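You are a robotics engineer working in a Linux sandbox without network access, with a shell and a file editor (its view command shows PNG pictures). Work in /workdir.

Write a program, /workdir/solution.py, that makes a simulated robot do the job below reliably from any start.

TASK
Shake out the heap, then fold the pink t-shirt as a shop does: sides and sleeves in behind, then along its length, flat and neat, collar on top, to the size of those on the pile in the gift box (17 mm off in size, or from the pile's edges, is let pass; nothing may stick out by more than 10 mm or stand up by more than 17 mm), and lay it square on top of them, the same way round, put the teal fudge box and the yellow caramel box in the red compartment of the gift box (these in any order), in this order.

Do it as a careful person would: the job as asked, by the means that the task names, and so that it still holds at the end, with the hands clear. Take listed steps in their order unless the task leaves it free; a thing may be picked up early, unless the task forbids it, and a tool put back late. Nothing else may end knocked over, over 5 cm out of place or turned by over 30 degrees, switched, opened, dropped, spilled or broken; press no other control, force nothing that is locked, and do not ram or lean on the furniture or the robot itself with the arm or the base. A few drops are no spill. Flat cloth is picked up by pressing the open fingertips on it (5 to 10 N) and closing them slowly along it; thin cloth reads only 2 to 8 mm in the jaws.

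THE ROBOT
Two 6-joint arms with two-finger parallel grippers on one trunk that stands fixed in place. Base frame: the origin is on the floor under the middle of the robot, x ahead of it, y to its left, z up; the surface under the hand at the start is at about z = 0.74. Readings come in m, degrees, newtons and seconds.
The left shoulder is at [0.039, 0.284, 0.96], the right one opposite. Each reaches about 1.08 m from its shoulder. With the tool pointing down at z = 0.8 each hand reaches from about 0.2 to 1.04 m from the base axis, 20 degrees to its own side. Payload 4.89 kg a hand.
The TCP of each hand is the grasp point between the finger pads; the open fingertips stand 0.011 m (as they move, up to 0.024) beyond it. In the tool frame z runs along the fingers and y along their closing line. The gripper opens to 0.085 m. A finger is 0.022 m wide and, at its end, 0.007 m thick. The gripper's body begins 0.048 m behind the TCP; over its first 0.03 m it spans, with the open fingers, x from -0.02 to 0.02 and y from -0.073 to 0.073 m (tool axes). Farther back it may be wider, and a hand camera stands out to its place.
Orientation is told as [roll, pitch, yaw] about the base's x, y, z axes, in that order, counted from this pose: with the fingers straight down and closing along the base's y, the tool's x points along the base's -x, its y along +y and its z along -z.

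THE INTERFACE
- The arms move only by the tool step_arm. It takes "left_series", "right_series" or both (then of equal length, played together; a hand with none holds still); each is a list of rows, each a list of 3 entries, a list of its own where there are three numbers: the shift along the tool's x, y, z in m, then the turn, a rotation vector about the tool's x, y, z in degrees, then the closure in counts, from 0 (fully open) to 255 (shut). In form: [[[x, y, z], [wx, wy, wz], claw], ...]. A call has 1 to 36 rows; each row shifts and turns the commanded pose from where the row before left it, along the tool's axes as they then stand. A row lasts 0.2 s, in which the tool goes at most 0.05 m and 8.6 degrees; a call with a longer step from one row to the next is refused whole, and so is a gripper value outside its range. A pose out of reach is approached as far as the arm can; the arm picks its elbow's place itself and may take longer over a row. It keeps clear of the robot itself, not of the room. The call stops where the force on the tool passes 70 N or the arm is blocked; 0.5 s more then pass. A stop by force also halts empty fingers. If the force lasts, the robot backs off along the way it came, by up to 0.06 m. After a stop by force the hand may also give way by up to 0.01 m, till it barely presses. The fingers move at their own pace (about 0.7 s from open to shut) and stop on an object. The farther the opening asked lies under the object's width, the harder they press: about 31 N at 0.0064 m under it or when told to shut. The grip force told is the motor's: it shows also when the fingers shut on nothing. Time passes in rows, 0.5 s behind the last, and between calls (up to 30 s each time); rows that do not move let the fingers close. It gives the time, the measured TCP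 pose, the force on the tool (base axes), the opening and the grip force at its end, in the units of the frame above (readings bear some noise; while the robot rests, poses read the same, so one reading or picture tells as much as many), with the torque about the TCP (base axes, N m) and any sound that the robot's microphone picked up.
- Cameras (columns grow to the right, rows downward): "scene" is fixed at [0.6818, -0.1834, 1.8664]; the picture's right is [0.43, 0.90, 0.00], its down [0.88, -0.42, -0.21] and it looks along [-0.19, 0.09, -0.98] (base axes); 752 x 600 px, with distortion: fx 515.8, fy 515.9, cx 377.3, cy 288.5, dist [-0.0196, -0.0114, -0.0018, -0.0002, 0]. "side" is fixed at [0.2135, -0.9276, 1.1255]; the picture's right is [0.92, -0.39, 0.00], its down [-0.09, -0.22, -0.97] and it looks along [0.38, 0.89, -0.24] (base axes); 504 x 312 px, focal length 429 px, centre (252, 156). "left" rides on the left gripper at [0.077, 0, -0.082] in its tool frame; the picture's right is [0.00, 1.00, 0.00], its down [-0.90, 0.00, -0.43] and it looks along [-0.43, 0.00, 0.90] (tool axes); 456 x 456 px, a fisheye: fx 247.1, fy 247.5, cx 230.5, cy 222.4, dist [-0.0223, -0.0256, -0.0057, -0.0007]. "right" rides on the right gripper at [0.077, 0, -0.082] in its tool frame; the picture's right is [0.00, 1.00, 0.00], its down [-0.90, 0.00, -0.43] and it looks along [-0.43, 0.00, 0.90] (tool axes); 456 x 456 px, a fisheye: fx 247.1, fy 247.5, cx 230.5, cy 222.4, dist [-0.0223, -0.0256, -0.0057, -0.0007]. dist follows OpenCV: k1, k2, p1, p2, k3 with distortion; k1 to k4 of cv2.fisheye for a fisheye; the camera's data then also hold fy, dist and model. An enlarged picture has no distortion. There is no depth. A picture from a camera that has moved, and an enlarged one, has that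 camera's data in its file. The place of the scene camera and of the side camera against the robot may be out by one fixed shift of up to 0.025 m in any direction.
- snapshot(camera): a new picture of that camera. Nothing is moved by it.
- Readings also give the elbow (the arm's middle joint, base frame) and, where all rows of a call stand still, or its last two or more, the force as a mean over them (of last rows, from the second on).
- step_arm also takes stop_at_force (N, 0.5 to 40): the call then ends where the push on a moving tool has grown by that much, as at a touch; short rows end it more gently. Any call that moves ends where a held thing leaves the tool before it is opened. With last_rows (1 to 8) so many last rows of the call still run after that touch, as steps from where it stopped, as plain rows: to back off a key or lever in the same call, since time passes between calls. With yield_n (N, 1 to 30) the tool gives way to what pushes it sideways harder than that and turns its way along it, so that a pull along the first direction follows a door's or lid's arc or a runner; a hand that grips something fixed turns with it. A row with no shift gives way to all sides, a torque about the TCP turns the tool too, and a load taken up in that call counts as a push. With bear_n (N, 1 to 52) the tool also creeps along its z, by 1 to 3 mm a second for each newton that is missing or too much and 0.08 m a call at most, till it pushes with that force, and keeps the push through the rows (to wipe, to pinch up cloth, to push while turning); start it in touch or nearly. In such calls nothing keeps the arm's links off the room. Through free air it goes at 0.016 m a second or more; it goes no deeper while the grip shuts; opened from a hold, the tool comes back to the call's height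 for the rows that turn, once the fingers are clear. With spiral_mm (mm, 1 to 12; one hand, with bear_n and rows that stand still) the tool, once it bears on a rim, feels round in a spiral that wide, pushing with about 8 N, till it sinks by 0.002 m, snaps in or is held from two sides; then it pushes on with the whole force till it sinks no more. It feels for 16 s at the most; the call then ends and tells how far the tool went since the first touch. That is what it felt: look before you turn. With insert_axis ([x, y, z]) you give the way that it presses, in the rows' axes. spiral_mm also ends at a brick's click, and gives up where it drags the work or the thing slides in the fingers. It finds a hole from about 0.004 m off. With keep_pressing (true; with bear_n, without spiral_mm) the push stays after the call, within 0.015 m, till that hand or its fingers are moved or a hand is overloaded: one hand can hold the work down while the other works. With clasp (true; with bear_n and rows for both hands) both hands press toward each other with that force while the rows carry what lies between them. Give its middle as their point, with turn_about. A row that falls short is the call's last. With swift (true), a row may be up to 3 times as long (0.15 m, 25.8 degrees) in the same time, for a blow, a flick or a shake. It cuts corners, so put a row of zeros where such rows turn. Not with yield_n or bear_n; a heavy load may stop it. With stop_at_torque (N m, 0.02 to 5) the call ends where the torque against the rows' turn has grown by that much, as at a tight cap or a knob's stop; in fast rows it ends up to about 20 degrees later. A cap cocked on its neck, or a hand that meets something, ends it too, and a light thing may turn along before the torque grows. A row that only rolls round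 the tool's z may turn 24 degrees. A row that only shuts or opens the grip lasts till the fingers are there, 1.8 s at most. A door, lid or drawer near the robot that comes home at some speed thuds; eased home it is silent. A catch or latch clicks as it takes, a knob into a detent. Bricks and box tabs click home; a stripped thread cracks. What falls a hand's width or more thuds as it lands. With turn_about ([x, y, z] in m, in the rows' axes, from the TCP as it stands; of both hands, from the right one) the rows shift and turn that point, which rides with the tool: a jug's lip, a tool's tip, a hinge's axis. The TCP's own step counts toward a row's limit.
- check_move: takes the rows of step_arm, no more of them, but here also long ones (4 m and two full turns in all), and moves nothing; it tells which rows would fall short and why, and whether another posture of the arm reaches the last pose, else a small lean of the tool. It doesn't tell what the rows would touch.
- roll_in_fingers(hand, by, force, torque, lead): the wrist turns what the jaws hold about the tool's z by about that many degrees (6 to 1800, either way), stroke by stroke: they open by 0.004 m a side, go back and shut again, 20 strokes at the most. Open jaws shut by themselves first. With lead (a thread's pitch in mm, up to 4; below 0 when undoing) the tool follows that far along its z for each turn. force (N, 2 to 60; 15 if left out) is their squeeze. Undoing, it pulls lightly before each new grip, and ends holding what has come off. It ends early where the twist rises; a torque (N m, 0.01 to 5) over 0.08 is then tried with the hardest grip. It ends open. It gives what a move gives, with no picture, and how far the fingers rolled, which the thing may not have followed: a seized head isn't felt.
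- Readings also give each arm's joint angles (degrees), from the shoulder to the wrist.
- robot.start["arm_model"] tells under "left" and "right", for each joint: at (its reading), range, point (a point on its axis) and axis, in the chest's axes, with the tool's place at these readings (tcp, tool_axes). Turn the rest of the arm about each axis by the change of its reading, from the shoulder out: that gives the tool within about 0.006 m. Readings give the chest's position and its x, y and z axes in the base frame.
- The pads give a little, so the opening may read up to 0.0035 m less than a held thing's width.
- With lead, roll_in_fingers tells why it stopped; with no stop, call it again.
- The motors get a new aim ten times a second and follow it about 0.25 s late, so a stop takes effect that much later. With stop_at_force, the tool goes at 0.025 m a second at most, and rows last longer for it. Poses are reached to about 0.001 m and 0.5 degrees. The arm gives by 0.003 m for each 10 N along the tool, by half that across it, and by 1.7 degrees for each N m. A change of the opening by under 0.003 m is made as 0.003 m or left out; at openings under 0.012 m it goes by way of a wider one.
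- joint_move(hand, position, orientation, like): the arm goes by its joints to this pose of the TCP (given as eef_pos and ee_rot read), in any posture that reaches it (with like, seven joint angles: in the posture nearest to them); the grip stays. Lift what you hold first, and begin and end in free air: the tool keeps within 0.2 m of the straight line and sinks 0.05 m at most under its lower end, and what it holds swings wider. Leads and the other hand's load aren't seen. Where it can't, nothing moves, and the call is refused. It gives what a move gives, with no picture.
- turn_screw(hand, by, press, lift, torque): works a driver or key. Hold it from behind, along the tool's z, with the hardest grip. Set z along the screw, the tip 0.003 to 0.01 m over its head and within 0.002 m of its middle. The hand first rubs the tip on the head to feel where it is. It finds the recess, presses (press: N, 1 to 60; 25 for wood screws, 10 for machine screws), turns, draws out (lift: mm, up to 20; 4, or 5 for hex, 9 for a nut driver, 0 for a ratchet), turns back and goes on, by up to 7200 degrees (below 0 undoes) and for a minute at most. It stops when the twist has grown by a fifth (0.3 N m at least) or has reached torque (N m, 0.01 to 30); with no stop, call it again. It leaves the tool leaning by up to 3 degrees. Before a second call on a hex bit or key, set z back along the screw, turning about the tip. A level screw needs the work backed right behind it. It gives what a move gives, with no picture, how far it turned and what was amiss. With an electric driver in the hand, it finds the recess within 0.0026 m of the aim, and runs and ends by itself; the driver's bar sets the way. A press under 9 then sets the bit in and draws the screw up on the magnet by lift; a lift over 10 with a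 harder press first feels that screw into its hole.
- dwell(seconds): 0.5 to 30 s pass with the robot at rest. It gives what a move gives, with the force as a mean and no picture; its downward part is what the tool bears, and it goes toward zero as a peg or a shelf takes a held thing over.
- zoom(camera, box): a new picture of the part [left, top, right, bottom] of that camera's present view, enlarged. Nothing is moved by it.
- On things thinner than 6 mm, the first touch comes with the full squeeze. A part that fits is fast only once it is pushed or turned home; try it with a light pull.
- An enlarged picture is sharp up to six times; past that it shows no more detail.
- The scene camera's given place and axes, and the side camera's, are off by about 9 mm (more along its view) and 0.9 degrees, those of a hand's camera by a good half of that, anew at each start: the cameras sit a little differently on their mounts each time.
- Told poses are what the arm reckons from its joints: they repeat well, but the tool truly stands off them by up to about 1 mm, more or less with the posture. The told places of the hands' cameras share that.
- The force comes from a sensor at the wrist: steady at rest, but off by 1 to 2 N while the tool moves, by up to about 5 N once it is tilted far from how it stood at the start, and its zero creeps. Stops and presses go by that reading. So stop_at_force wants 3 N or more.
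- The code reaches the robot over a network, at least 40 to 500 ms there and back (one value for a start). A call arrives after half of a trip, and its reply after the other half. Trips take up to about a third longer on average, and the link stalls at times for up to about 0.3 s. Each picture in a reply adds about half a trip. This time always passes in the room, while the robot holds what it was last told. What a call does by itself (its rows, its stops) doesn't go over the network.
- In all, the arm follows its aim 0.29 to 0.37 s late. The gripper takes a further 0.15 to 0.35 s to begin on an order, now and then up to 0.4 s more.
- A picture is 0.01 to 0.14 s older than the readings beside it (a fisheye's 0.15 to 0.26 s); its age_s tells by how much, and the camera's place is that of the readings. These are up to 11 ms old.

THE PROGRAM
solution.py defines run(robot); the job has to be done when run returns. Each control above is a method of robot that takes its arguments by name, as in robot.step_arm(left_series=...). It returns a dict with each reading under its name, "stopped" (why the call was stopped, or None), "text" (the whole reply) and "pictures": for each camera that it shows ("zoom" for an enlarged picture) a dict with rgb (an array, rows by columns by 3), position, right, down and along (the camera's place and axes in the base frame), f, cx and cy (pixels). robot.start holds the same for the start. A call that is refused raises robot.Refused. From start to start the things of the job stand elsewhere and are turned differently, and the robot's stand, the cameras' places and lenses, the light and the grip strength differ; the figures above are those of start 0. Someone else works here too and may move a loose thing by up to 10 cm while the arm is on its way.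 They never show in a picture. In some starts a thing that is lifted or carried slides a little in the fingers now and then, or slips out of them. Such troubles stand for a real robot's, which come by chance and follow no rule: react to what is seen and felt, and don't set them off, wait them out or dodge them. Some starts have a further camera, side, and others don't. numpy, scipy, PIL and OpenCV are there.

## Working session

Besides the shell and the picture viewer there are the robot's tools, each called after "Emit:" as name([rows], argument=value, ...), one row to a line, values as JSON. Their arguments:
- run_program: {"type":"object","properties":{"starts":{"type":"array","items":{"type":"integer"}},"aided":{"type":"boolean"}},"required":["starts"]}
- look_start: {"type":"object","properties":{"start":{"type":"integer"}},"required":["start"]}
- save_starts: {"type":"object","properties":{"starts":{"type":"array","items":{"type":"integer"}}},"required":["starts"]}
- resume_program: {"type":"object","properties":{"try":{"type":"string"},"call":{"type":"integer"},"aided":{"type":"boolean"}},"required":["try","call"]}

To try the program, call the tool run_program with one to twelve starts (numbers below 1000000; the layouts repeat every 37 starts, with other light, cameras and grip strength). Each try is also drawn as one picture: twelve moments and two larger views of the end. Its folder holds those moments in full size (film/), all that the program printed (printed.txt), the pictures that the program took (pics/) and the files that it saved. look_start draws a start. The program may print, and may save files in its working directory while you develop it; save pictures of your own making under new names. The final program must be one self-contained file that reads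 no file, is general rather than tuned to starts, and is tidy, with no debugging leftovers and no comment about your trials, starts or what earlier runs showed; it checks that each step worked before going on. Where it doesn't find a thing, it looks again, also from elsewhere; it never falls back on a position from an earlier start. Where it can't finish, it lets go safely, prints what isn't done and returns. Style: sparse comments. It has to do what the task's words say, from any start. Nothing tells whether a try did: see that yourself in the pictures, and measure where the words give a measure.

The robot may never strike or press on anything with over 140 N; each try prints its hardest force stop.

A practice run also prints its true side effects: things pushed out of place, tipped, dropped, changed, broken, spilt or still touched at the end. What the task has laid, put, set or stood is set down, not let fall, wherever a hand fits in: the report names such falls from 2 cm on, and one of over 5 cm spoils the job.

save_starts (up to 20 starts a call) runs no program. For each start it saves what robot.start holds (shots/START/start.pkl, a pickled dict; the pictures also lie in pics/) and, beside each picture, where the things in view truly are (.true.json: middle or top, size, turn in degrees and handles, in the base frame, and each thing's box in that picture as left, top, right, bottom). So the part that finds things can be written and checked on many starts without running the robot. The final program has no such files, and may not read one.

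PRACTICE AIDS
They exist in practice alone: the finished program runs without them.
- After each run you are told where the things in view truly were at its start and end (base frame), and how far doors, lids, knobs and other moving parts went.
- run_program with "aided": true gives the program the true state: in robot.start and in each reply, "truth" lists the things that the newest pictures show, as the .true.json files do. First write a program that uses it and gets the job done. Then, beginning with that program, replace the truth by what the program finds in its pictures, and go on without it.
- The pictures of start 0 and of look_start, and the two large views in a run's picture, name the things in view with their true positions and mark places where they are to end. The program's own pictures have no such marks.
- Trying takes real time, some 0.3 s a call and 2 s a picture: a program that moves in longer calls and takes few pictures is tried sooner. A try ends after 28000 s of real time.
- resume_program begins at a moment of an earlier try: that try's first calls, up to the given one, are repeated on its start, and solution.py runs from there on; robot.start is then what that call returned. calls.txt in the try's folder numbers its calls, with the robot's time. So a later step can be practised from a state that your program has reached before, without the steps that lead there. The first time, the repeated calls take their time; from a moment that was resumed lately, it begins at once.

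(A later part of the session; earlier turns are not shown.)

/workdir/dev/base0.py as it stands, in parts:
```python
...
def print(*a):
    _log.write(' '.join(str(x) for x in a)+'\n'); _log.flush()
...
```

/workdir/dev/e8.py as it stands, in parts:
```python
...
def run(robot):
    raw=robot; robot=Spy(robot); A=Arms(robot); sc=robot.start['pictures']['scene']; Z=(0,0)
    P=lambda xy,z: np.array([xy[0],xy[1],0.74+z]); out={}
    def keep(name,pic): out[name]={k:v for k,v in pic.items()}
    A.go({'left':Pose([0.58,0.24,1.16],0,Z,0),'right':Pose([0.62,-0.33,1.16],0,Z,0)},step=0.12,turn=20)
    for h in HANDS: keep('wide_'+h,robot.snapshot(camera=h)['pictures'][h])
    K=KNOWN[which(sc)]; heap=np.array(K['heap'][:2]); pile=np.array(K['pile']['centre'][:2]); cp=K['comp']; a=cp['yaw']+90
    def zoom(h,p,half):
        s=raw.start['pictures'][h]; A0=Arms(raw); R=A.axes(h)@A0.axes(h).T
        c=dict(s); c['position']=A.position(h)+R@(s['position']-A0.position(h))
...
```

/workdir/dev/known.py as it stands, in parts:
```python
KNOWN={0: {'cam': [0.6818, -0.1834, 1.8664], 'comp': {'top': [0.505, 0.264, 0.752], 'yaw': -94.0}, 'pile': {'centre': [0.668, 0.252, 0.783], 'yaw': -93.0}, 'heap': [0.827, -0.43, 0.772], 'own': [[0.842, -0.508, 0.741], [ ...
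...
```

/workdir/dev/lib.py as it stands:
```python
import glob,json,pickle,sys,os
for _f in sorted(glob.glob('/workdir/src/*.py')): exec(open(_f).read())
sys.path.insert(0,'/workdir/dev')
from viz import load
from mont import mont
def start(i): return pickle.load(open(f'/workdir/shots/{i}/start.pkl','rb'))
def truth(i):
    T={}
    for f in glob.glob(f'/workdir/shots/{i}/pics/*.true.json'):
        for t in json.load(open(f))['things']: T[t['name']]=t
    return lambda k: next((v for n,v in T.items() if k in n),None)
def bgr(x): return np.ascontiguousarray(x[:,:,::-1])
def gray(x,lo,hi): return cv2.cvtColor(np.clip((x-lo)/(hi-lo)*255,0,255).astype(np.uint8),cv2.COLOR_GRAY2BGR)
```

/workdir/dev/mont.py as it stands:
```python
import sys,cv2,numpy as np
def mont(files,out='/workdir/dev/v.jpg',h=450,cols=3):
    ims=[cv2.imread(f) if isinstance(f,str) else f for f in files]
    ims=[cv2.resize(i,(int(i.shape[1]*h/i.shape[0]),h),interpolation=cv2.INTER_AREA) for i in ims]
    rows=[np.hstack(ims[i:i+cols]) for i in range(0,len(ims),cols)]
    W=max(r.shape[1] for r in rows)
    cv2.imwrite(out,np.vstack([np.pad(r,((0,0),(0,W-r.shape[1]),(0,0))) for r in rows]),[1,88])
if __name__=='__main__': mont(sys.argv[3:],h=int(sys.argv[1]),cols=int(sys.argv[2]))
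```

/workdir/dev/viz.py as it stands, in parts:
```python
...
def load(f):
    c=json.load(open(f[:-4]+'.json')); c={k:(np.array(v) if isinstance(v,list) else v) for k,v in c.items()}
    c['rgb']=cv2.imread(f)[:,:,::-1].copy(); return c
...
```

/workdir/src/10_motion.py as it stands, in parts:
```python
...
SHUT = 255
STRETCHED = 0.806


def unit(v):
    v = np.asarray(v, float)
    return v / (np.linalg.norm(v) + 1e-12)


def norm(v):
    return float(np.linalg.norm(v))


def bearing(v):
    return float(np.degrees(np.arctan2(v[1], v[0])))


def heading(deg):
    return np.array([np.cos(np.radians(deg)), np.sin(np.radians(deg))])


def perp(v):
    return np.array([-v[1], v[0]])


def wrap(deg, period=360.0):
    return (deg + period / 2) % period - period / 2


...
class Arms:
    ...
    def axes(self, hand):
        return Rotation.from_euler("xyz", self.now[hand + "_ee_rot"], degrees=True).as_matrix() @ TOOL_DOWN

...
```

View /workdir/dev/v.jpg

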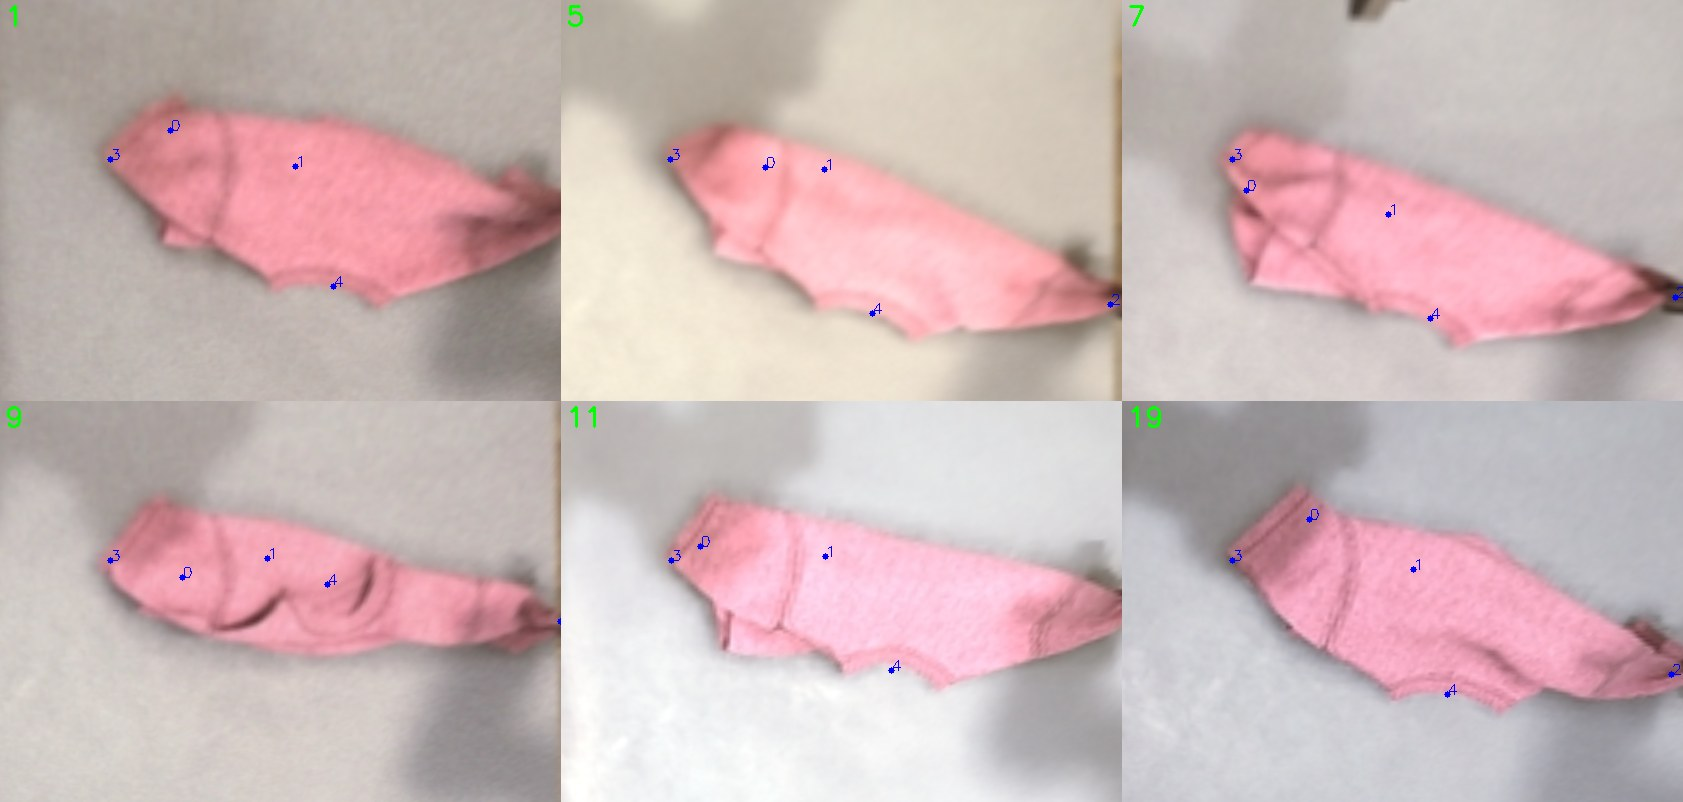

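```bash
cd /workdir; cat > src/20_vision.py <<'E'


class View:
    """A picture with the camera that took it."""

    def __init__(self, picture):
        self.rgb = np.asarray(picture["rgb"])
        self.position = np.array(picture["position"], float)
        self.axes = np.array([picture[k] for k in ("right", "down", "along")], float).T
        self.focal = np.array([picture["f"], picture.get("fy", picture["f"])], float)
        self.centre = np.array([picture["cx"], picture["cy"]], float)
        self.model, self.dist = picture.get("model"), picture.get("dist")

    def project(self, points):
        x, y, z = np.moveaxis((np.asarray(points, float) - self.position) @ self.axes, -1, 0)
        if self.model == "fisheye":
            r = np.hypot(x, y) + 1e-12
            angle = np.minimum(np.arctan2(r, z), 1.3)
            scale = angle * np.polyval([*self.dist[::-1], 1.0], angle ** 2) / r
            return np.stack([x * scale, y * scale], -1) * self.focal + self.centre
        x, y = x / np.maximum(z, 1e-3), y / np.maximum(z, 1e-3)
        if self.dist is not None:
            k1, k2, p1, p2, k3 = self.dist
            r2 = np.minimum(x * x + y * y, 1.5)
            scale = 1 + r2 * (k1 + r2 * (k2 + r2 * k3))
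            x, y = x * scale + 2 * p1 * x * y + p2 * (r2 + 2 * x * x), y * scale + p1 * (r2 + 2 * y * y) + 2 * p2 * x * y
        return np.stack([x, y], -1) * self.focal + self.centre

    def plan(self, grid, z):
        """The picture as seen from straight above, true for what lies at height z; black where it has nothing."""
        at = self.project(grid.points(z)).astype(np.float32)
        return cv2.remap(self.rgb, at[..., 0], at[..., 1], cv2.INTER_LINEAR)

    def tints(self, grid, z):
        """Plans of the log ratios red to green and blue to green, counted from the table's grey, and of brightness."""
        rgb = cv2.GaussianBlur(self.rgb.astype(np.float32), (0, 0), 0.6)
        logs = np.log(rgb + 8.0)
        red, blue, light = logs[..., 0] - logs[..., 1], logs[..., 2] - logs[..., 1], rgb.max(-1)
        grey = (np.abs(red) < 0.12) & (blue > -0.12) & (blue < 0.25) & (light > 80) & (light < 250)
        if grey.sum() > 200:
            red, blue = red - np.median(red[grey]), blue - np.median(blue[grey])
        at = self.project(grid.points(z)).astype(np.float32)
        return Tints(*(cv2.remap(layer, at[..., 0], at[..., 1], cv2.INTER_LINEAR) for layer in (red, blue, light)))


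class Tints:
    def __init__(self, red, blue, light):
        self.red, self.blue, self.light = red, blue, light

    def pink(self):
        washed = (self.light >= 248) & (self.red > 0.08)
        return ((self.red > 0.19) | washed) & (self.blue > -0.04 - 0.3 * (self.red - 0.3).clip(0)) & (self.light > 60)

    def scarlet(self):
        return (self.red > 0.55) & (self.blue > -0.28) & (self.light > 55)

    def pale(self):
        return (np.abs(self.red) < 0.17) & (self.blue > -0.24) & (self.light > 85)

    def teal(self):
        return (self.red < -0.25) & (self.light > 60)

    def yellow(self):
        return (self.blue < -0.62) & (self.red < 0.45) & (self.light > 120)


class Grid:
    """A map of the table: rows run against the heading, columns to its right."""

    def __init__(self, centre, half, cell, yaw=0.0):
        self.centre, self.cell = np.array(centre[:2], float), cell
        self.shape = tuple(int(round(2 * h / cell)) + 1 for h in np.broadcast_to(half, 2))
        self.axes = -np.array([perp(heading(yaw)), heading(yaw)])
        self.middle = (np.array(self.shape[::-1]) - 1) / 2

    def place(self, pixels):
        return self.centre + (np.asarray(pixels, float) - self.middle) @ self.axes * self.cell

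    def pixel(self, places):
        return (np.asarray(places, float)[..., :2] - self.centre) @ self.axes.T / self.cell + self.middle

    def points(self, z):
        rows, columns = np.mgrid[:self.shape[0], :self.shape[1]]
        return np.dstack([self.place(np.dstack([columns, rows])), np.broadcast_to(z, self.shape)])

    def disc(self, radius):
        size = 2 * max(1, int(round(radius / self.cell))) + 1
        return cv2.getStructuringElement(cv2.MORPH_ELLIPSE, (size, size))

    def opened(self, mask, radius):
        return cv2.morphologyEx(mask.astype(np.uint8), cv2.MORPH_OPEN, self.disc(radius)) > 0

    def closed(self, mask, radius):
        return cv2.morphologyEx(mask.astype(np.uint8), cv2.MORPH_CLOSE, self.disc(radius)) > 0

    def grown(self, mask, radius):
        return cv2.dilate(mask.astype(np.uint8), self.disc(radius)) > 0

    def blobs(self, mask, least, most=np.inf):
        """The connected parts with an area in that range, largest first, their holes filled."""
        labels = ndimage.label(mask)[0]
        areas = np.bincount(labels.ravel())[1:] * self.cell ** 2
        return [ndimage.binary_fill_holes(labels == i + 1) for i in np.argsort(-areas) if least <= areas[i] <= most]

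    def centroid(self, mask):
        return self.place(ndimage.center_of_mass(mask)[::-1])

    def outline(self, mask):
        contours = cv2.findContours(mask.astype(np.uint8), cv2.RETR_EXTERNAL, cv2.CHAIN_APPROX_NONE)[0]
        return self.place(max(contours, key=cv2.contourArea)[:, 0])


class Frame:
    """A place and heading on the table: u runs along the heading, v to its left."""

    def __init__(self, origin, yaw, length=0.0, width=0.0):
        self.origin, self.yaw, self.length, self.width = np.array(origin[:2], float), yaw, length, width
        self.along, self.left = heading(yaw), perp(heading(yaw))

    def at(self, u, v=0.0):
        return self.origin + u * self.along + v * self.left

    def of(self, places):
        return (np.asarray(places)[..., :2] - self.origin) @ np.array([self.along, self.left]).T


def rectangle(points, facing):
    """The least rectangle round the points; its long side heads within a quarter turn of facing."""
    centre, (length, width), yaw = cv2.minAreaRect((points * 1000).astype(np.float32))
    if width > length:
        length, width, yaw = width, length, yaw + 90
    return Frame(np.array(centre) / 1000, facing + wrap(yaw - facing, 180), length / 1000, width / 1000)


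def farthest(points, way):
    return points[np.argmax(points @ way)]
E
cat > src/30_finding.py <<'E'


def find_cloth(view, around, half, cell=0.001, z=TABLE + 0.005):
    """The outline of the pink shirt, or None."""
    grid = Grid(around, half, cell)
    blobs = grid.blobs(grid.opened(view.tints(grid, z).pink() & ~view.tints(grid, z).scarlet(), 0.004), 0.008)
    return grid.outline(blobs[0]) if blobs else None


def find_pile(view, around, half, cell=0.001):
    """The top shirt of the pile: a pale rectangle round a red print."""
    grid = Grid(around, half, cell)
    tints = view.tints(grid, PILE_TOP)
    pale = grid.opened(tints.pale(), 0.004)
    for top in grid.blobs(pale, 0.025, 0.055):
        pile = rectangle(grid.outline(top), 0.0)
        printed = (top & tints.scarlet()).sum() * cell ** 2 > 0.001
        if printed and top.sum() * cell ** 2 > 0.85 * pile.length * pile.width and pile.length < 1.5 * pile.width:
            return pile
    return None


def find_compartment(view, pile, z=BOX_FLOOR):
    """The long red floor beside the pile, heading to the pile's left."""
    grid = Grid(pile.origin, 0.3, 0.001)
    red = grid.opened(view.tints(grid, z).scarlet(), 0.004)
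    for blob in grid.blobs(red, 0.006, 0.025):
        floor = rectangle(grid.outline(blob), pile.yaw + 90)
        if floor.length > 3 * floor.width and floor.length > 0.8 * pile.width:
            return floor
    return None


def find_table_edge(view, pile):
    """The table's near edge to the right of the gift box, heading into the table; None where it isn't seen."""
    best, edge = 0.45, None
    for yaw in pile.yaw + np.arange(-14, 14.1, 1.0):
        grid = Grid(pile.at(-0.3, -0.42), (0.16, 0.2), 0.004, yaw)
        tints = view.tints(grid, TABLE)
        seen = tints.light > 12
        floor = np.where(tints.light < 70, 1.0, np.clip((-tints.blue - 0.06) / 0.1, 0, 1))
        rise = ((floor[2:] - floor[:-2]) * (seen[2:] & seen[:-2])).mean(1)
        rise = np.convolve(rise, [0.25, 0.5, 0.25], "same")
        if rise.max() > best:
            best, edge = rise.max(), Frame(grid.place([grid.middle[0], np.argmax(rise) + 1]), yaw)
    return edge


def find_cuff(outline):
    """The square-ended tab that sticks out of a heap: a frame at the middle of its end, heading outward."""
    tree = cKDTree(outline)
    inside = outline.mean(0)
    best = (np.inf, None)
    for width in (0.068, 0.074, 0.08):
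        end = [(0.0, v) for v in np.linspace(-0.45, 0.45, 9) * width]
        sides = [(-u, side * width / 2) for u in (0.008, 0.016) for side in (1, -1)]
        for first in outline[::3]:
            for second in outline[np.abs(np.linalg.norm(outline - first, axis=1) - 0.8 * width) < 0.0007]:
                tab = Frame((first + second) / 2, bearing(second - first) - 90, width=width)
                if tab.along @ unit(tab.origin - inside) > 0.6:
                    shape = tab.origin + np.array(end + sides) @ np.array([tab.along, tab.left])
                    misfit = np.sqrt(np.mean(tree.query(shape)[0] ** 2))
                    best = min(best, (misfit, tab), key=lambda found: found[0])
    return best


def find_sweet(view, around, half, colour, z):
    """The lid of a sweet box, its top at height z."""
    grid = Grid(around, half, 0.0007)
    tints = view.tints(grid, z)
    for blob in grid.blobs(grid.closed(grid.opened(getattr(tints, colour)(), 0.0007), 0.011), 0.0013, 0.0045):
        lid = rectangle(grid.outline(blob), 90.0)
        if 1.5 < lid.length / lid.width < 2.7:
            return lid
    return None
E
python3 - <<'E'
import re
s=open('/workdir/src/10_motion.py').read()
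s=s.replace("STRETCHED = 0.806\n","STRETCHED = 0.806\n\nTABLE = 0.74\nBOARD_TOP, BOX_FLOOR, PILE_TOP = TABLE + 0.008, TABLE + 0.012, TABLE + 0.052\nSWEET_HEIGHT = 0.024\n")
open('/workdir/src/10_motion.py','w').write(s)
E
cat > /tmp/t6.py <<'E'
exec(open('/workdir/dev/lib.py').read()); exec(open('/workdir/dev/known.py').read())
f3=lambda x: np.round(np.array(x)*1000).astype(int).tolist()
for i in range(20):
    V=pickle.load(open(f'/workdir/views/{i}.pkl','rb')); K=KNOWN[i]; T=truth(i); out=[i]
    L,R=View(V['wide_left']),View(V['wide_right']); S=View(start(i)['pictures']['scene'])
    t=time.time()
    o=find_cloth(R,(0.7,-0.1),(0.55,0.7),0.003); out.append(('heap',None if o is None else f3(o.mean(0)-K['heap'][:2])))
    p=find_pile(L,(0.7,0.1),(0.55,0.7),0.003); ps=find_pile(S,(0.7,0.1),(0.55,0.7),0.003)
    out.append(('pile',p and (f3(p.origin-K['pile']['centre'][:2]),round(p.yaw-K['pile']['yaw']-90,1),f3([p.length,p.width])),ps is not None))
    p=Frame(K['pile']['centre'],K['pile']['yaw']+90,0.229,0.189)
    c=find_compartment(L,p); out.append(('comp',c and (f3(c.origin-K['comp']['top'][:2]),round(c.yaw-K['comp']['yaw']-180,1),f3([c.length,c.width]))))
    e=find_table_edge(R,p); out.append(('edge',e and (round(e.yaw,1),f3(e.origin@e.along))))
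    for col in ('teal','yellow'):
        s=find_sweet(L,p.at(-0.2),0.2,col,0.772); out.append(s and (f3(s.origin-T(col)['centre'][:2]),round(wrap(s.yaw-T(col)['yaw'],180)),f3([s.length,s.width])))
    print(*[str(x).replace("'",'').replace(' ','') for x in out],round(time.time()-t,1))
E
python3 /tmp/t6.py
```

```text
0 (heap,[5,-4]) (pile,([-8,3],-0.0,[217,180]),False) (comp,([-1,2],0.5,[241,55])) (edge,(np.float64(0.0),366)) ([0,0],0,[75,37]) ([3,3],0,[77,37]) 1.0
1 (heap,[6,0]) (pile,([-5,-1],0.7,[218,181]),True) (comp,([-1,-2],-0.4,[240,52])) (edge,(np.float64(0.0),256)) ([2,-3],0,[76,40]) ([4,-1],2,[78,37]) 0.9
2 (heap,[3,1]) (pile,([-18,3],0.2,[221,192]),True) (comp,([1,-5],0.6,[233,43])) (edge,(np.float64(-44.4),364)) ([-14,-5],1,[82,45]) ([-13,-3],2,[78,47]) 0.8
3 (heap,[-3,0]) (pile,([-12,1],-0.5,[217,181]),False) (comp,([-7,2],0.2,[242,55])) (edge,(np.float64(0.0),302)) ([-4,2],0,[76,38]) ([-1,5],1,[71,35]) 0.9
4 (heap,[-1,-7]) (pile,([-8,-3],2.0,[222,180]),True) (comp,([-5,-4],-0.2,[241,54])) (edge,(np.float64(0.0),311)) ([-3,-4],0,[75,38]) ([-1,0],0,[73,34]) 0.9
5 (heap,[11,2]) (pile,([-5,5],-0.1,[220,183]),True) (comp,([-2,5],-0.3,[242,52])) (edge,(np.float64(0.0),274)) ([3,3],0,[75,40]) None 1.1
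6 (heap,[8,-9]) (pile,([-17,-1],1.8,[224,186]),False) (comp,([-15,0],-0.2,[249,57])) (edge,(np.float64(0.0),362)) ([-14,2],0,[76,38]) ([-12,1],0,[77,36]) 0.9
7 (heap,[8,-4]) (pile,([-10,-2],0.1,[212,177]),True) (comp,([1,-1],-0.4,[232,52])) (edge,(np.float64(0.0),316)) ([7,-4],3,[74,38]) ([8,3],1,[71,35]) 1.1
8 (heap,[14,-12]) (pile,([-4,-5],-0.2,[218,183]),False) (comp,([3,-3],-0.7,[243,55])) (edge,(np.float64(0.0),417)) ([4,-1],-1,[75,36]) ([2,1],-2,[74,31]) 1.1
9 (heap,[7,-9]) (pile,([-11,5],3.0,[216,177]),True) (comp,([-6,4],0.4,[240,54])) (edge,(np.float64(-1.0),313)) ([-4,3],0,[75,38]) None 1.1
10 (heap,[6,-3]) (pile,([-9,1],-2.9,[220,187]),True) (comp,([4,-6],0.3,[234,48])) (edge,(np.float64(-45.4),264)) ([-9,-8],-2,[89,39]) ([-6,-6],2,[79,43]) 1.0
11 (heap,[9,-3]) (pile,([-2,-8],1.4,[216,178]),False) (comp,([3,-10],-0.0,[239,51])) (edge,(np.float64(0.0),268)) ([8,-10],0,[73,40]) None 1.1
12 (heap,[10,-5]) (pile,([-5,0],1.6,[218,181]),False) (comp,([-4,-1],-0.1,[240,49])) (edge,None) ([1,-2],-1,[74,39]) ([4,-1],0,[73,42]) 1.1
13 (heap,[3,-2]) (pile,([-5,0],2.3,[221,180]),True) (comp,([-5,-1],0.9,[242,50])) (edge,None) ([0,-1],1,[75,41]) ([3,0],1,[75,37]) 1.0
14 (heap,[4,1]) (pile,([-12,2],1.1,[228,184]),True) (comp,([-15,2],0.1,[245,49])) (edge,None) ([-2,-3],-1,[64,39]) None 1.1
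15 (heap,[3,-5]) (pile,([-5,-3],3.0,[216,180]),True) (comp,([8,-1],1.1,[240,49])) (edge,(np.float64(0.0),553)) ([2,-2],0,[75,39]) ([3,0],1,[79,45]) 1.2
16 (heap,[11,0]) (pile,([-9,-8],0.0,[225,180]),False) (comp,([-7,-10],0.2,[246,52])) (edge,(np.float64(1.0),269)) ([-5,-8],0,[78,42]) ([0,-8],4,[80,35]) 1.0
17 (heap,[12,-5]) (pile,([-10,5],-1.2,[212,178]),True) (comp,([0,6],-0.2,[238,55])) (edge,(np.float64(0.0),405)) ([3,5],0,[74,35]) ([3,8],1,[70,34]) 1.2
18 (heap,[4,-4]) (pile,([1,7],0.4,[214,178]),True) (comp,([7,7],-0.3,[239,53])) (edge,(np.float64(0.0),311)) ([10,5],0,[75,38]) None 1.2
19 (heap,[9,3]) (pile,([-6,-3],1.3,[219,183]),True) (comp,([-5,-2],-0.2,[243,53])) (edge,(np.float64(1.0),264)) ([-2,-2],1,[77,40]) ([1,-2],0,[76,35]) 1.3
```

```bash
cd /workdir; cat > /tmp/t7.py <<'E'
exec(open('/workdir/dev/lib.py').read()); exec(open('/workdir/dev/known.py').read())
ims=[]
for i in (5,9,14,18):
    V=pickle.load(open(f'/workdir/views/{i}.pkl','rb')); K=KNOWN[i]; T=truth(i)
    L=View(V['wide_left']); p=Frame(K['pile']['centre'],K['pile']['yaw']+90,0.229,0.189)
    g=Grid(p.at(-0.07),(0.24,0.15),0.001,p.yaw); t=L.tints(g,PILE_TOP); im=bgr(L.plan(g,PILE_TOP))
    cv2.rectangle(im,tuple(int(x) for x in g.pixel(p.at(.1145,.0945))),tuple(int(x) for x in g.pixel(p.at(-.1145,-.0945))),(255,0,0),1)
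    m=np.dstack([t.teal()|t.pale(),t.yellow()|t.pale(),t.yellow()|t.scarlet()]).astype(np.uint8)*255
    ims+=[im,gray(t.blue,-1.5,0.2),m]
    g=Grid(T('yellow')['centre'],0.012,0.001); t=L.tints(g,0.772); print(i,np.percentile(t.blue,[10,50,90]).round(2),np.percentile(t.red,[10,50,90]).round(2),np.percentile(t.light,[10,50,90]).round())
mont(ims,h=481,cols=6)
E
python3 /tmp/t7.py
```

```text
5 [-0.58 -0.56 -0.51] [-0.04  0.02  0.23] [244. 254. 255.]
9 [-0.63 -0.6  -0.55] [0.03 0.09 0.24] [229. 242. 247.]
14 [-0.86 -0.74 -0.63] [-0.06 -0.    0.34] [233. 253. 255.]
18 [-0.58 -0.53 -0.28] [-0.04  0.04  0.25] [218. 251. 255.]
```

View /workdir/dev/v.jpg

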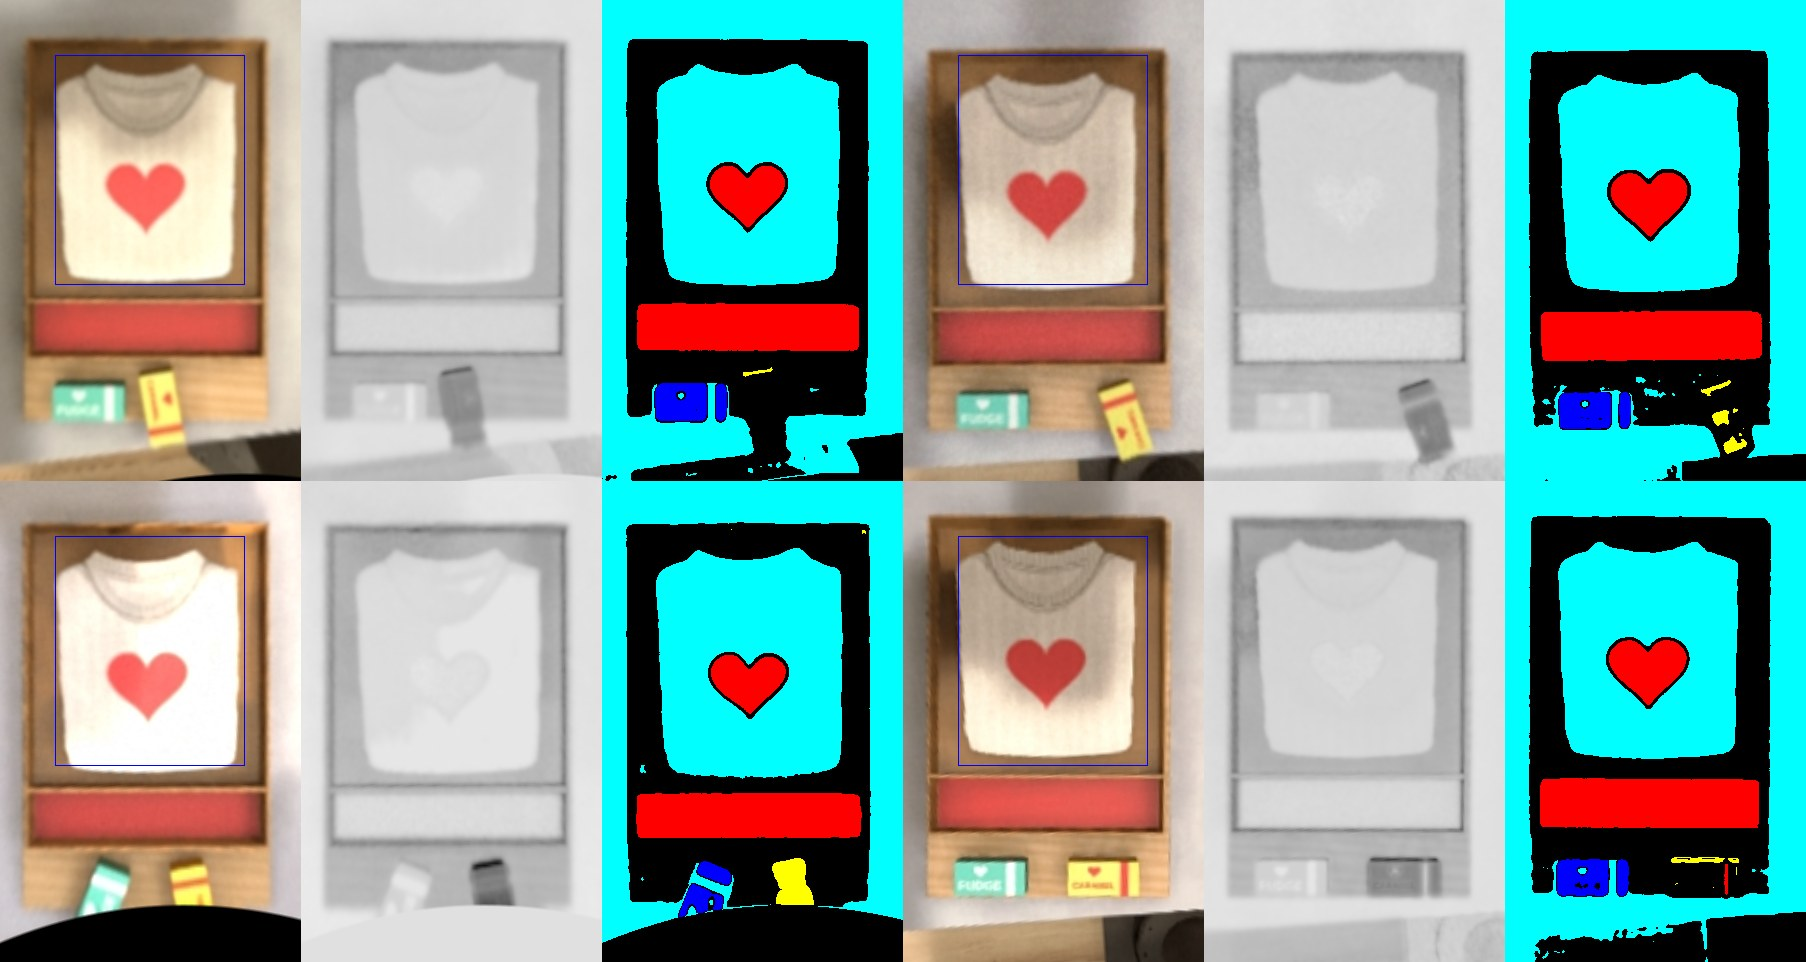

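```bash
cd /workdir; python3 - <<'E'
s=open('/workdir/src/20_vision.py').read()
s=s.replace("return (self.blue < -0.62) & (self.red < 0.45) & (self.light > 120)","return (self.blue + self.red < -0.3) & (self.red < 0.35) & (self.light > 120)")
s=s.replace('''def farthest(points, way):''','''def squared(outline, frame, band=(-0.35, 0.3)):
    """The frame turned onto the outline's midline within a band of its length, and set round the outline."""
    for _ in range(2):
        u, v = frame.of(outline).T
        stations = np.linspace(*band, 12) * np.ptp(u) + (u.min() + u.max()) / 2
        middles = [(v[near].min() + v[near].max()) / 2 for near in np.abs(u - stations[:, None]) < 0.004]
        frame = Frame(frame.origin, frame.yaw + np.degrees(np.arctan(np.polyfit(stations, middles, 1)[0])))
    low, high = frame.of(outline).min(0), frame.of(outline).max(0)
    return Frame(frame.at(*(low + high) / 2), frame.yaw, *(high - low))


def farthest(points, way):''')
open('/workdir/src/20_vision.py','w').write(s)
s=open('/workdir/src/30_finding.py').read()
s=s.replace("""and pile.length < 1.5 * pile.width:
            return pile""","""and pile.length < 1.5 * pile.width:
            return squared(grid.outline(top), pile)""")
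s=s.replace("""    blobs = grid.blobs(grid.opened(view.tints(grid, z).pink() & ~view.tints(grid, z).scarlet(), 0.004), 0.008)
""","""    blobs = grid.blobs(grid.opened(view.tints(grid, z).pink(), 0.004), 0.008)
""")
s+='''

def shift_between(first, second, around, half, z):
    """How far the things round a place lie in the second view from where they lie in the first."""
    grid = Grid(around, half, 0.001)
    plans = [cv2.GaussianBlur(view.tints(grid, z).red.clip(0, 0.6), (0, 0), 1.5) for view in (first, second)]
    margin = 35
    match = cv2.matchTemplate(plans[1], plans[0][margin:-margin, margin:-margin], cv2.TM_CCOEFF_NORMED)
    _, quality, _, best = cv2.minMaxLoc(match)
    return (np.array(best) - margin) @ grid.axes * grid.cell if quality > 0.85 else None
'''
open('/workdir/src/30_finding.py','w').write(s)
s=open('/workdir/src/20_vision.py').read()
s=s.replace("""        return ((self.red > 0.19) | washed) & (self.blue > -0.04 - 0.3 * (self.red - 0.3).clip(0)) & (self.light > 60)""","""        return ((self.red > 0.19) | washed) & (self.red < 0.62) & (self.blue > -0.04) & (self.light > 45)""")
open('/workdir/src/20_vision.py','w').write(s)
E
cat > /tmp/t8.py <<'E'
exec(open('/workdir/dev/lib.py').read()); exec(open('/workdir/dev/known.py').read())
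f3=lambda x: np.round(np.array(x)*1000).astype(int).tolist()
for i in range(20):
    V=pickle.load(open(f'/workdir/views/{i}.pkl','rb')); K=KNOWN[i]; T=truth(i); out=[i]
    cA,cB=np.array(K['own'][2][:2]),np.array(K['own'][3][:2]); ab=bearing(cA-cB); F=Frame(cA,ab-158.3+180)
    t=time.time()
    for k in ('wide_right','a_right','c_right'):
        o=find_cloth(View(V[k]),K['heap'],0.2,z=0.742); m,tab=find_cuff(o)
        out.append((round(m*1000,1),f3(F.of(tab.origin)),round(wrap(tab.yaw-F.yaw))))
    sh=shift_between(View(V['a_right']),View(V['b_right']),K['heap'],0.16,0.75); out.append(None if sh is None else f3(sh))
    a,b=View(V['a_left']),View(V['b_left'])
    sh=shift_between(a,b,K['pile']['centre'],0.17,PILE_TOP); out.append(None if sh is None else f3(sh))
    pa,pb=(find_pile(v,K['pile']['centre'],0.2) for v in (a,b)); P=Frame(K['pile']['centre'],K['pile']['yaw']+90)
    out.append(pa and pb and (f3(P.of((pa.origin+pb.origin)/2)),round(pa.yaw-P.yaw,1),round(pb.yaw-P.yaw,1),f3([pa.length,pa.width])))
    L=View(V['wide_left']); s=find_sweet(L,P.at(-0.2),0.2,'yellow',0.772); out.append(s and f3([s.length,s.width]))
    print(*[str(x).replace("'",'').replace(' ','').replace('np.float64','') for x in out],round(time.time()-t,1))
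E
python3 /tmp/t8.py
```

```text
0 ((2.0),[15,21],-1) ((2.0),[-215,59],-178) ((1.9),[17,22],-5) [8,2] [1,4] ([-7,0],(1.2),(1.1),[223,179]) [80,41] 0.9
1 ((1.6),[24,21],-6) ((2.2),[-213,58],-178) ((2.5),[-220,59],-180) [-1,-7] [0,-1] ([-4,0],(1.4),(1.5),[220,181]) [81,41] 0.9
2 ((1.3),[13,31],-2) ((2.2),[24,28],-3) ((2.0),[16,33],-4) [-13,-4] [1,-1] ([-13,-4],(0.8),(0.8),[214,179]) [84,53] 0.9
3 ((2.4),[14,27],-3) ((2.2),[-208,58],-178) ((2.5),[-216,65],180) [-8,-11] [-5,-8] ([-5,0],(0.5),(0.7),[223,182]) [80,43] 0.9
4 ((2.4),[9,22],-1) ((2.2),[-210,60],-179) ((2.5),[-217,60],-179) [0,-9] [3,-10] ([-5,-2],(0.9),(1.1),[223,182]) [85,45] 0.9
5 ((2.1),[19,16],-4) ((2.0),[12,18],-5) ((1.9),[23,19],-5) [-6,11] [-6,4] ([-6,0],(1.5),(1.7),[223,182]) None 0.9
6 ((2.2),[18,12],-4) ((2.4),[-212,59],178) ((2.3),[-216,56],-177) [1,-4] [0,-23] ([-4,0],(1.3),(1.2),[232,190]) [82,42] 0.9
7 ((1.8),[21,17],-7) ((2.2),[-216,56],-180) ((2.5),[24,21],-6) [5,6] [-12,7] ([-9,-2],(1.0),(0.7),[214,173]) [77,40] 0.9
8 ((2.1),[5,13],-1) ((2.1),[-216,63],-177) ((1.9),[20,15],-7) [12,5] [5,5] ([-3,-2],(0.3),(0.3),[223,183]) [80,41] 0.9
9 ((1.9),[17,14],-8) ((2.3),[-215,62],-179) ((2.4),[-218,55],-179) [8,-7] [-9,-7] ([-6,0],(1.8),(1.9),[221,180]) [81,40] 0.9
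10 ((1.8),[14,28],-2) ((2.1),[17,27],-3) ((2.0),[19,26],-5) [0,0] [4,-2] ([-6,-2],(0.7),(0.7),[216,179]) [84,47] 0.9
11 ((1.8),[21,18],-5) ((2.2),[-216,55],-177) ((2.5),[-211,51],-177) [7,4] [12,6] ([-6,1],(1.7),(1.8),[220,177]) [79,42] 0.8
12 ((1.9),[17,17],-1) ((2.3),[-217,57],-179) ((2.4),[-215,54],-179) [6,2] [0,1] ([-7,-1],(1.2),(1.3),[218,178]) [76,44] 0.9
13 ((2.1),[22,19],-3) ((2.4),[-217,60],-176) ((2.6),[-227,61],179) [2,-12] [1,-1] ([-6,-1],(1.3),(1.4),[219,179]) [80,44] 0.8
14 ((1.9),[15,22],-1) ((2.0),[19,22],-3) ((2.3),[25,24],-6) [-5,1] [-3,-11] ([-5,1],(2.1),(1.7),[230,184]) None 0.8
15 ((1.9),[-218,58],-178) ((1.6),[37,19],-13) ((2.8),[-210,53],-167) [-7,-11] [-4,13] ([-4,-1],(1.5),(1.3),[222,182]) [82,48] 0.9
16 ((1.5),[20,20],-5) ((1.7),[14,21],-4) ((1.6),[22,23],-6) [3,9] [15,-7] ([-8,0],(1.8),(2.0),[225,181]) [83,41] 0.9
17 ((2.2),[-212,51],-174) ((2.4),[-213,61],180) ((2.5),[29,21],-7) [2,-7] [-12,2] ([-6,-1],(0.3),(0.2),[218,179]) [78,41] 0.9
18 ((1.8),[16,19],-3) ((2.3),[-213,61],-179) ((2.6),[-217,58],179) [5,-4] [-9,13] ([-4,1],(1.2),(1.4),[217,178]) [78,41] 1.0
19 ((1.6),[22,21],-2) ((2.1),[18,25],-3) ((2.3),[26,25],-6) [-3,7] [4,-1] ([-4,0],(1.1),(1.0),[225,182]) [80,39] 1.1
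```

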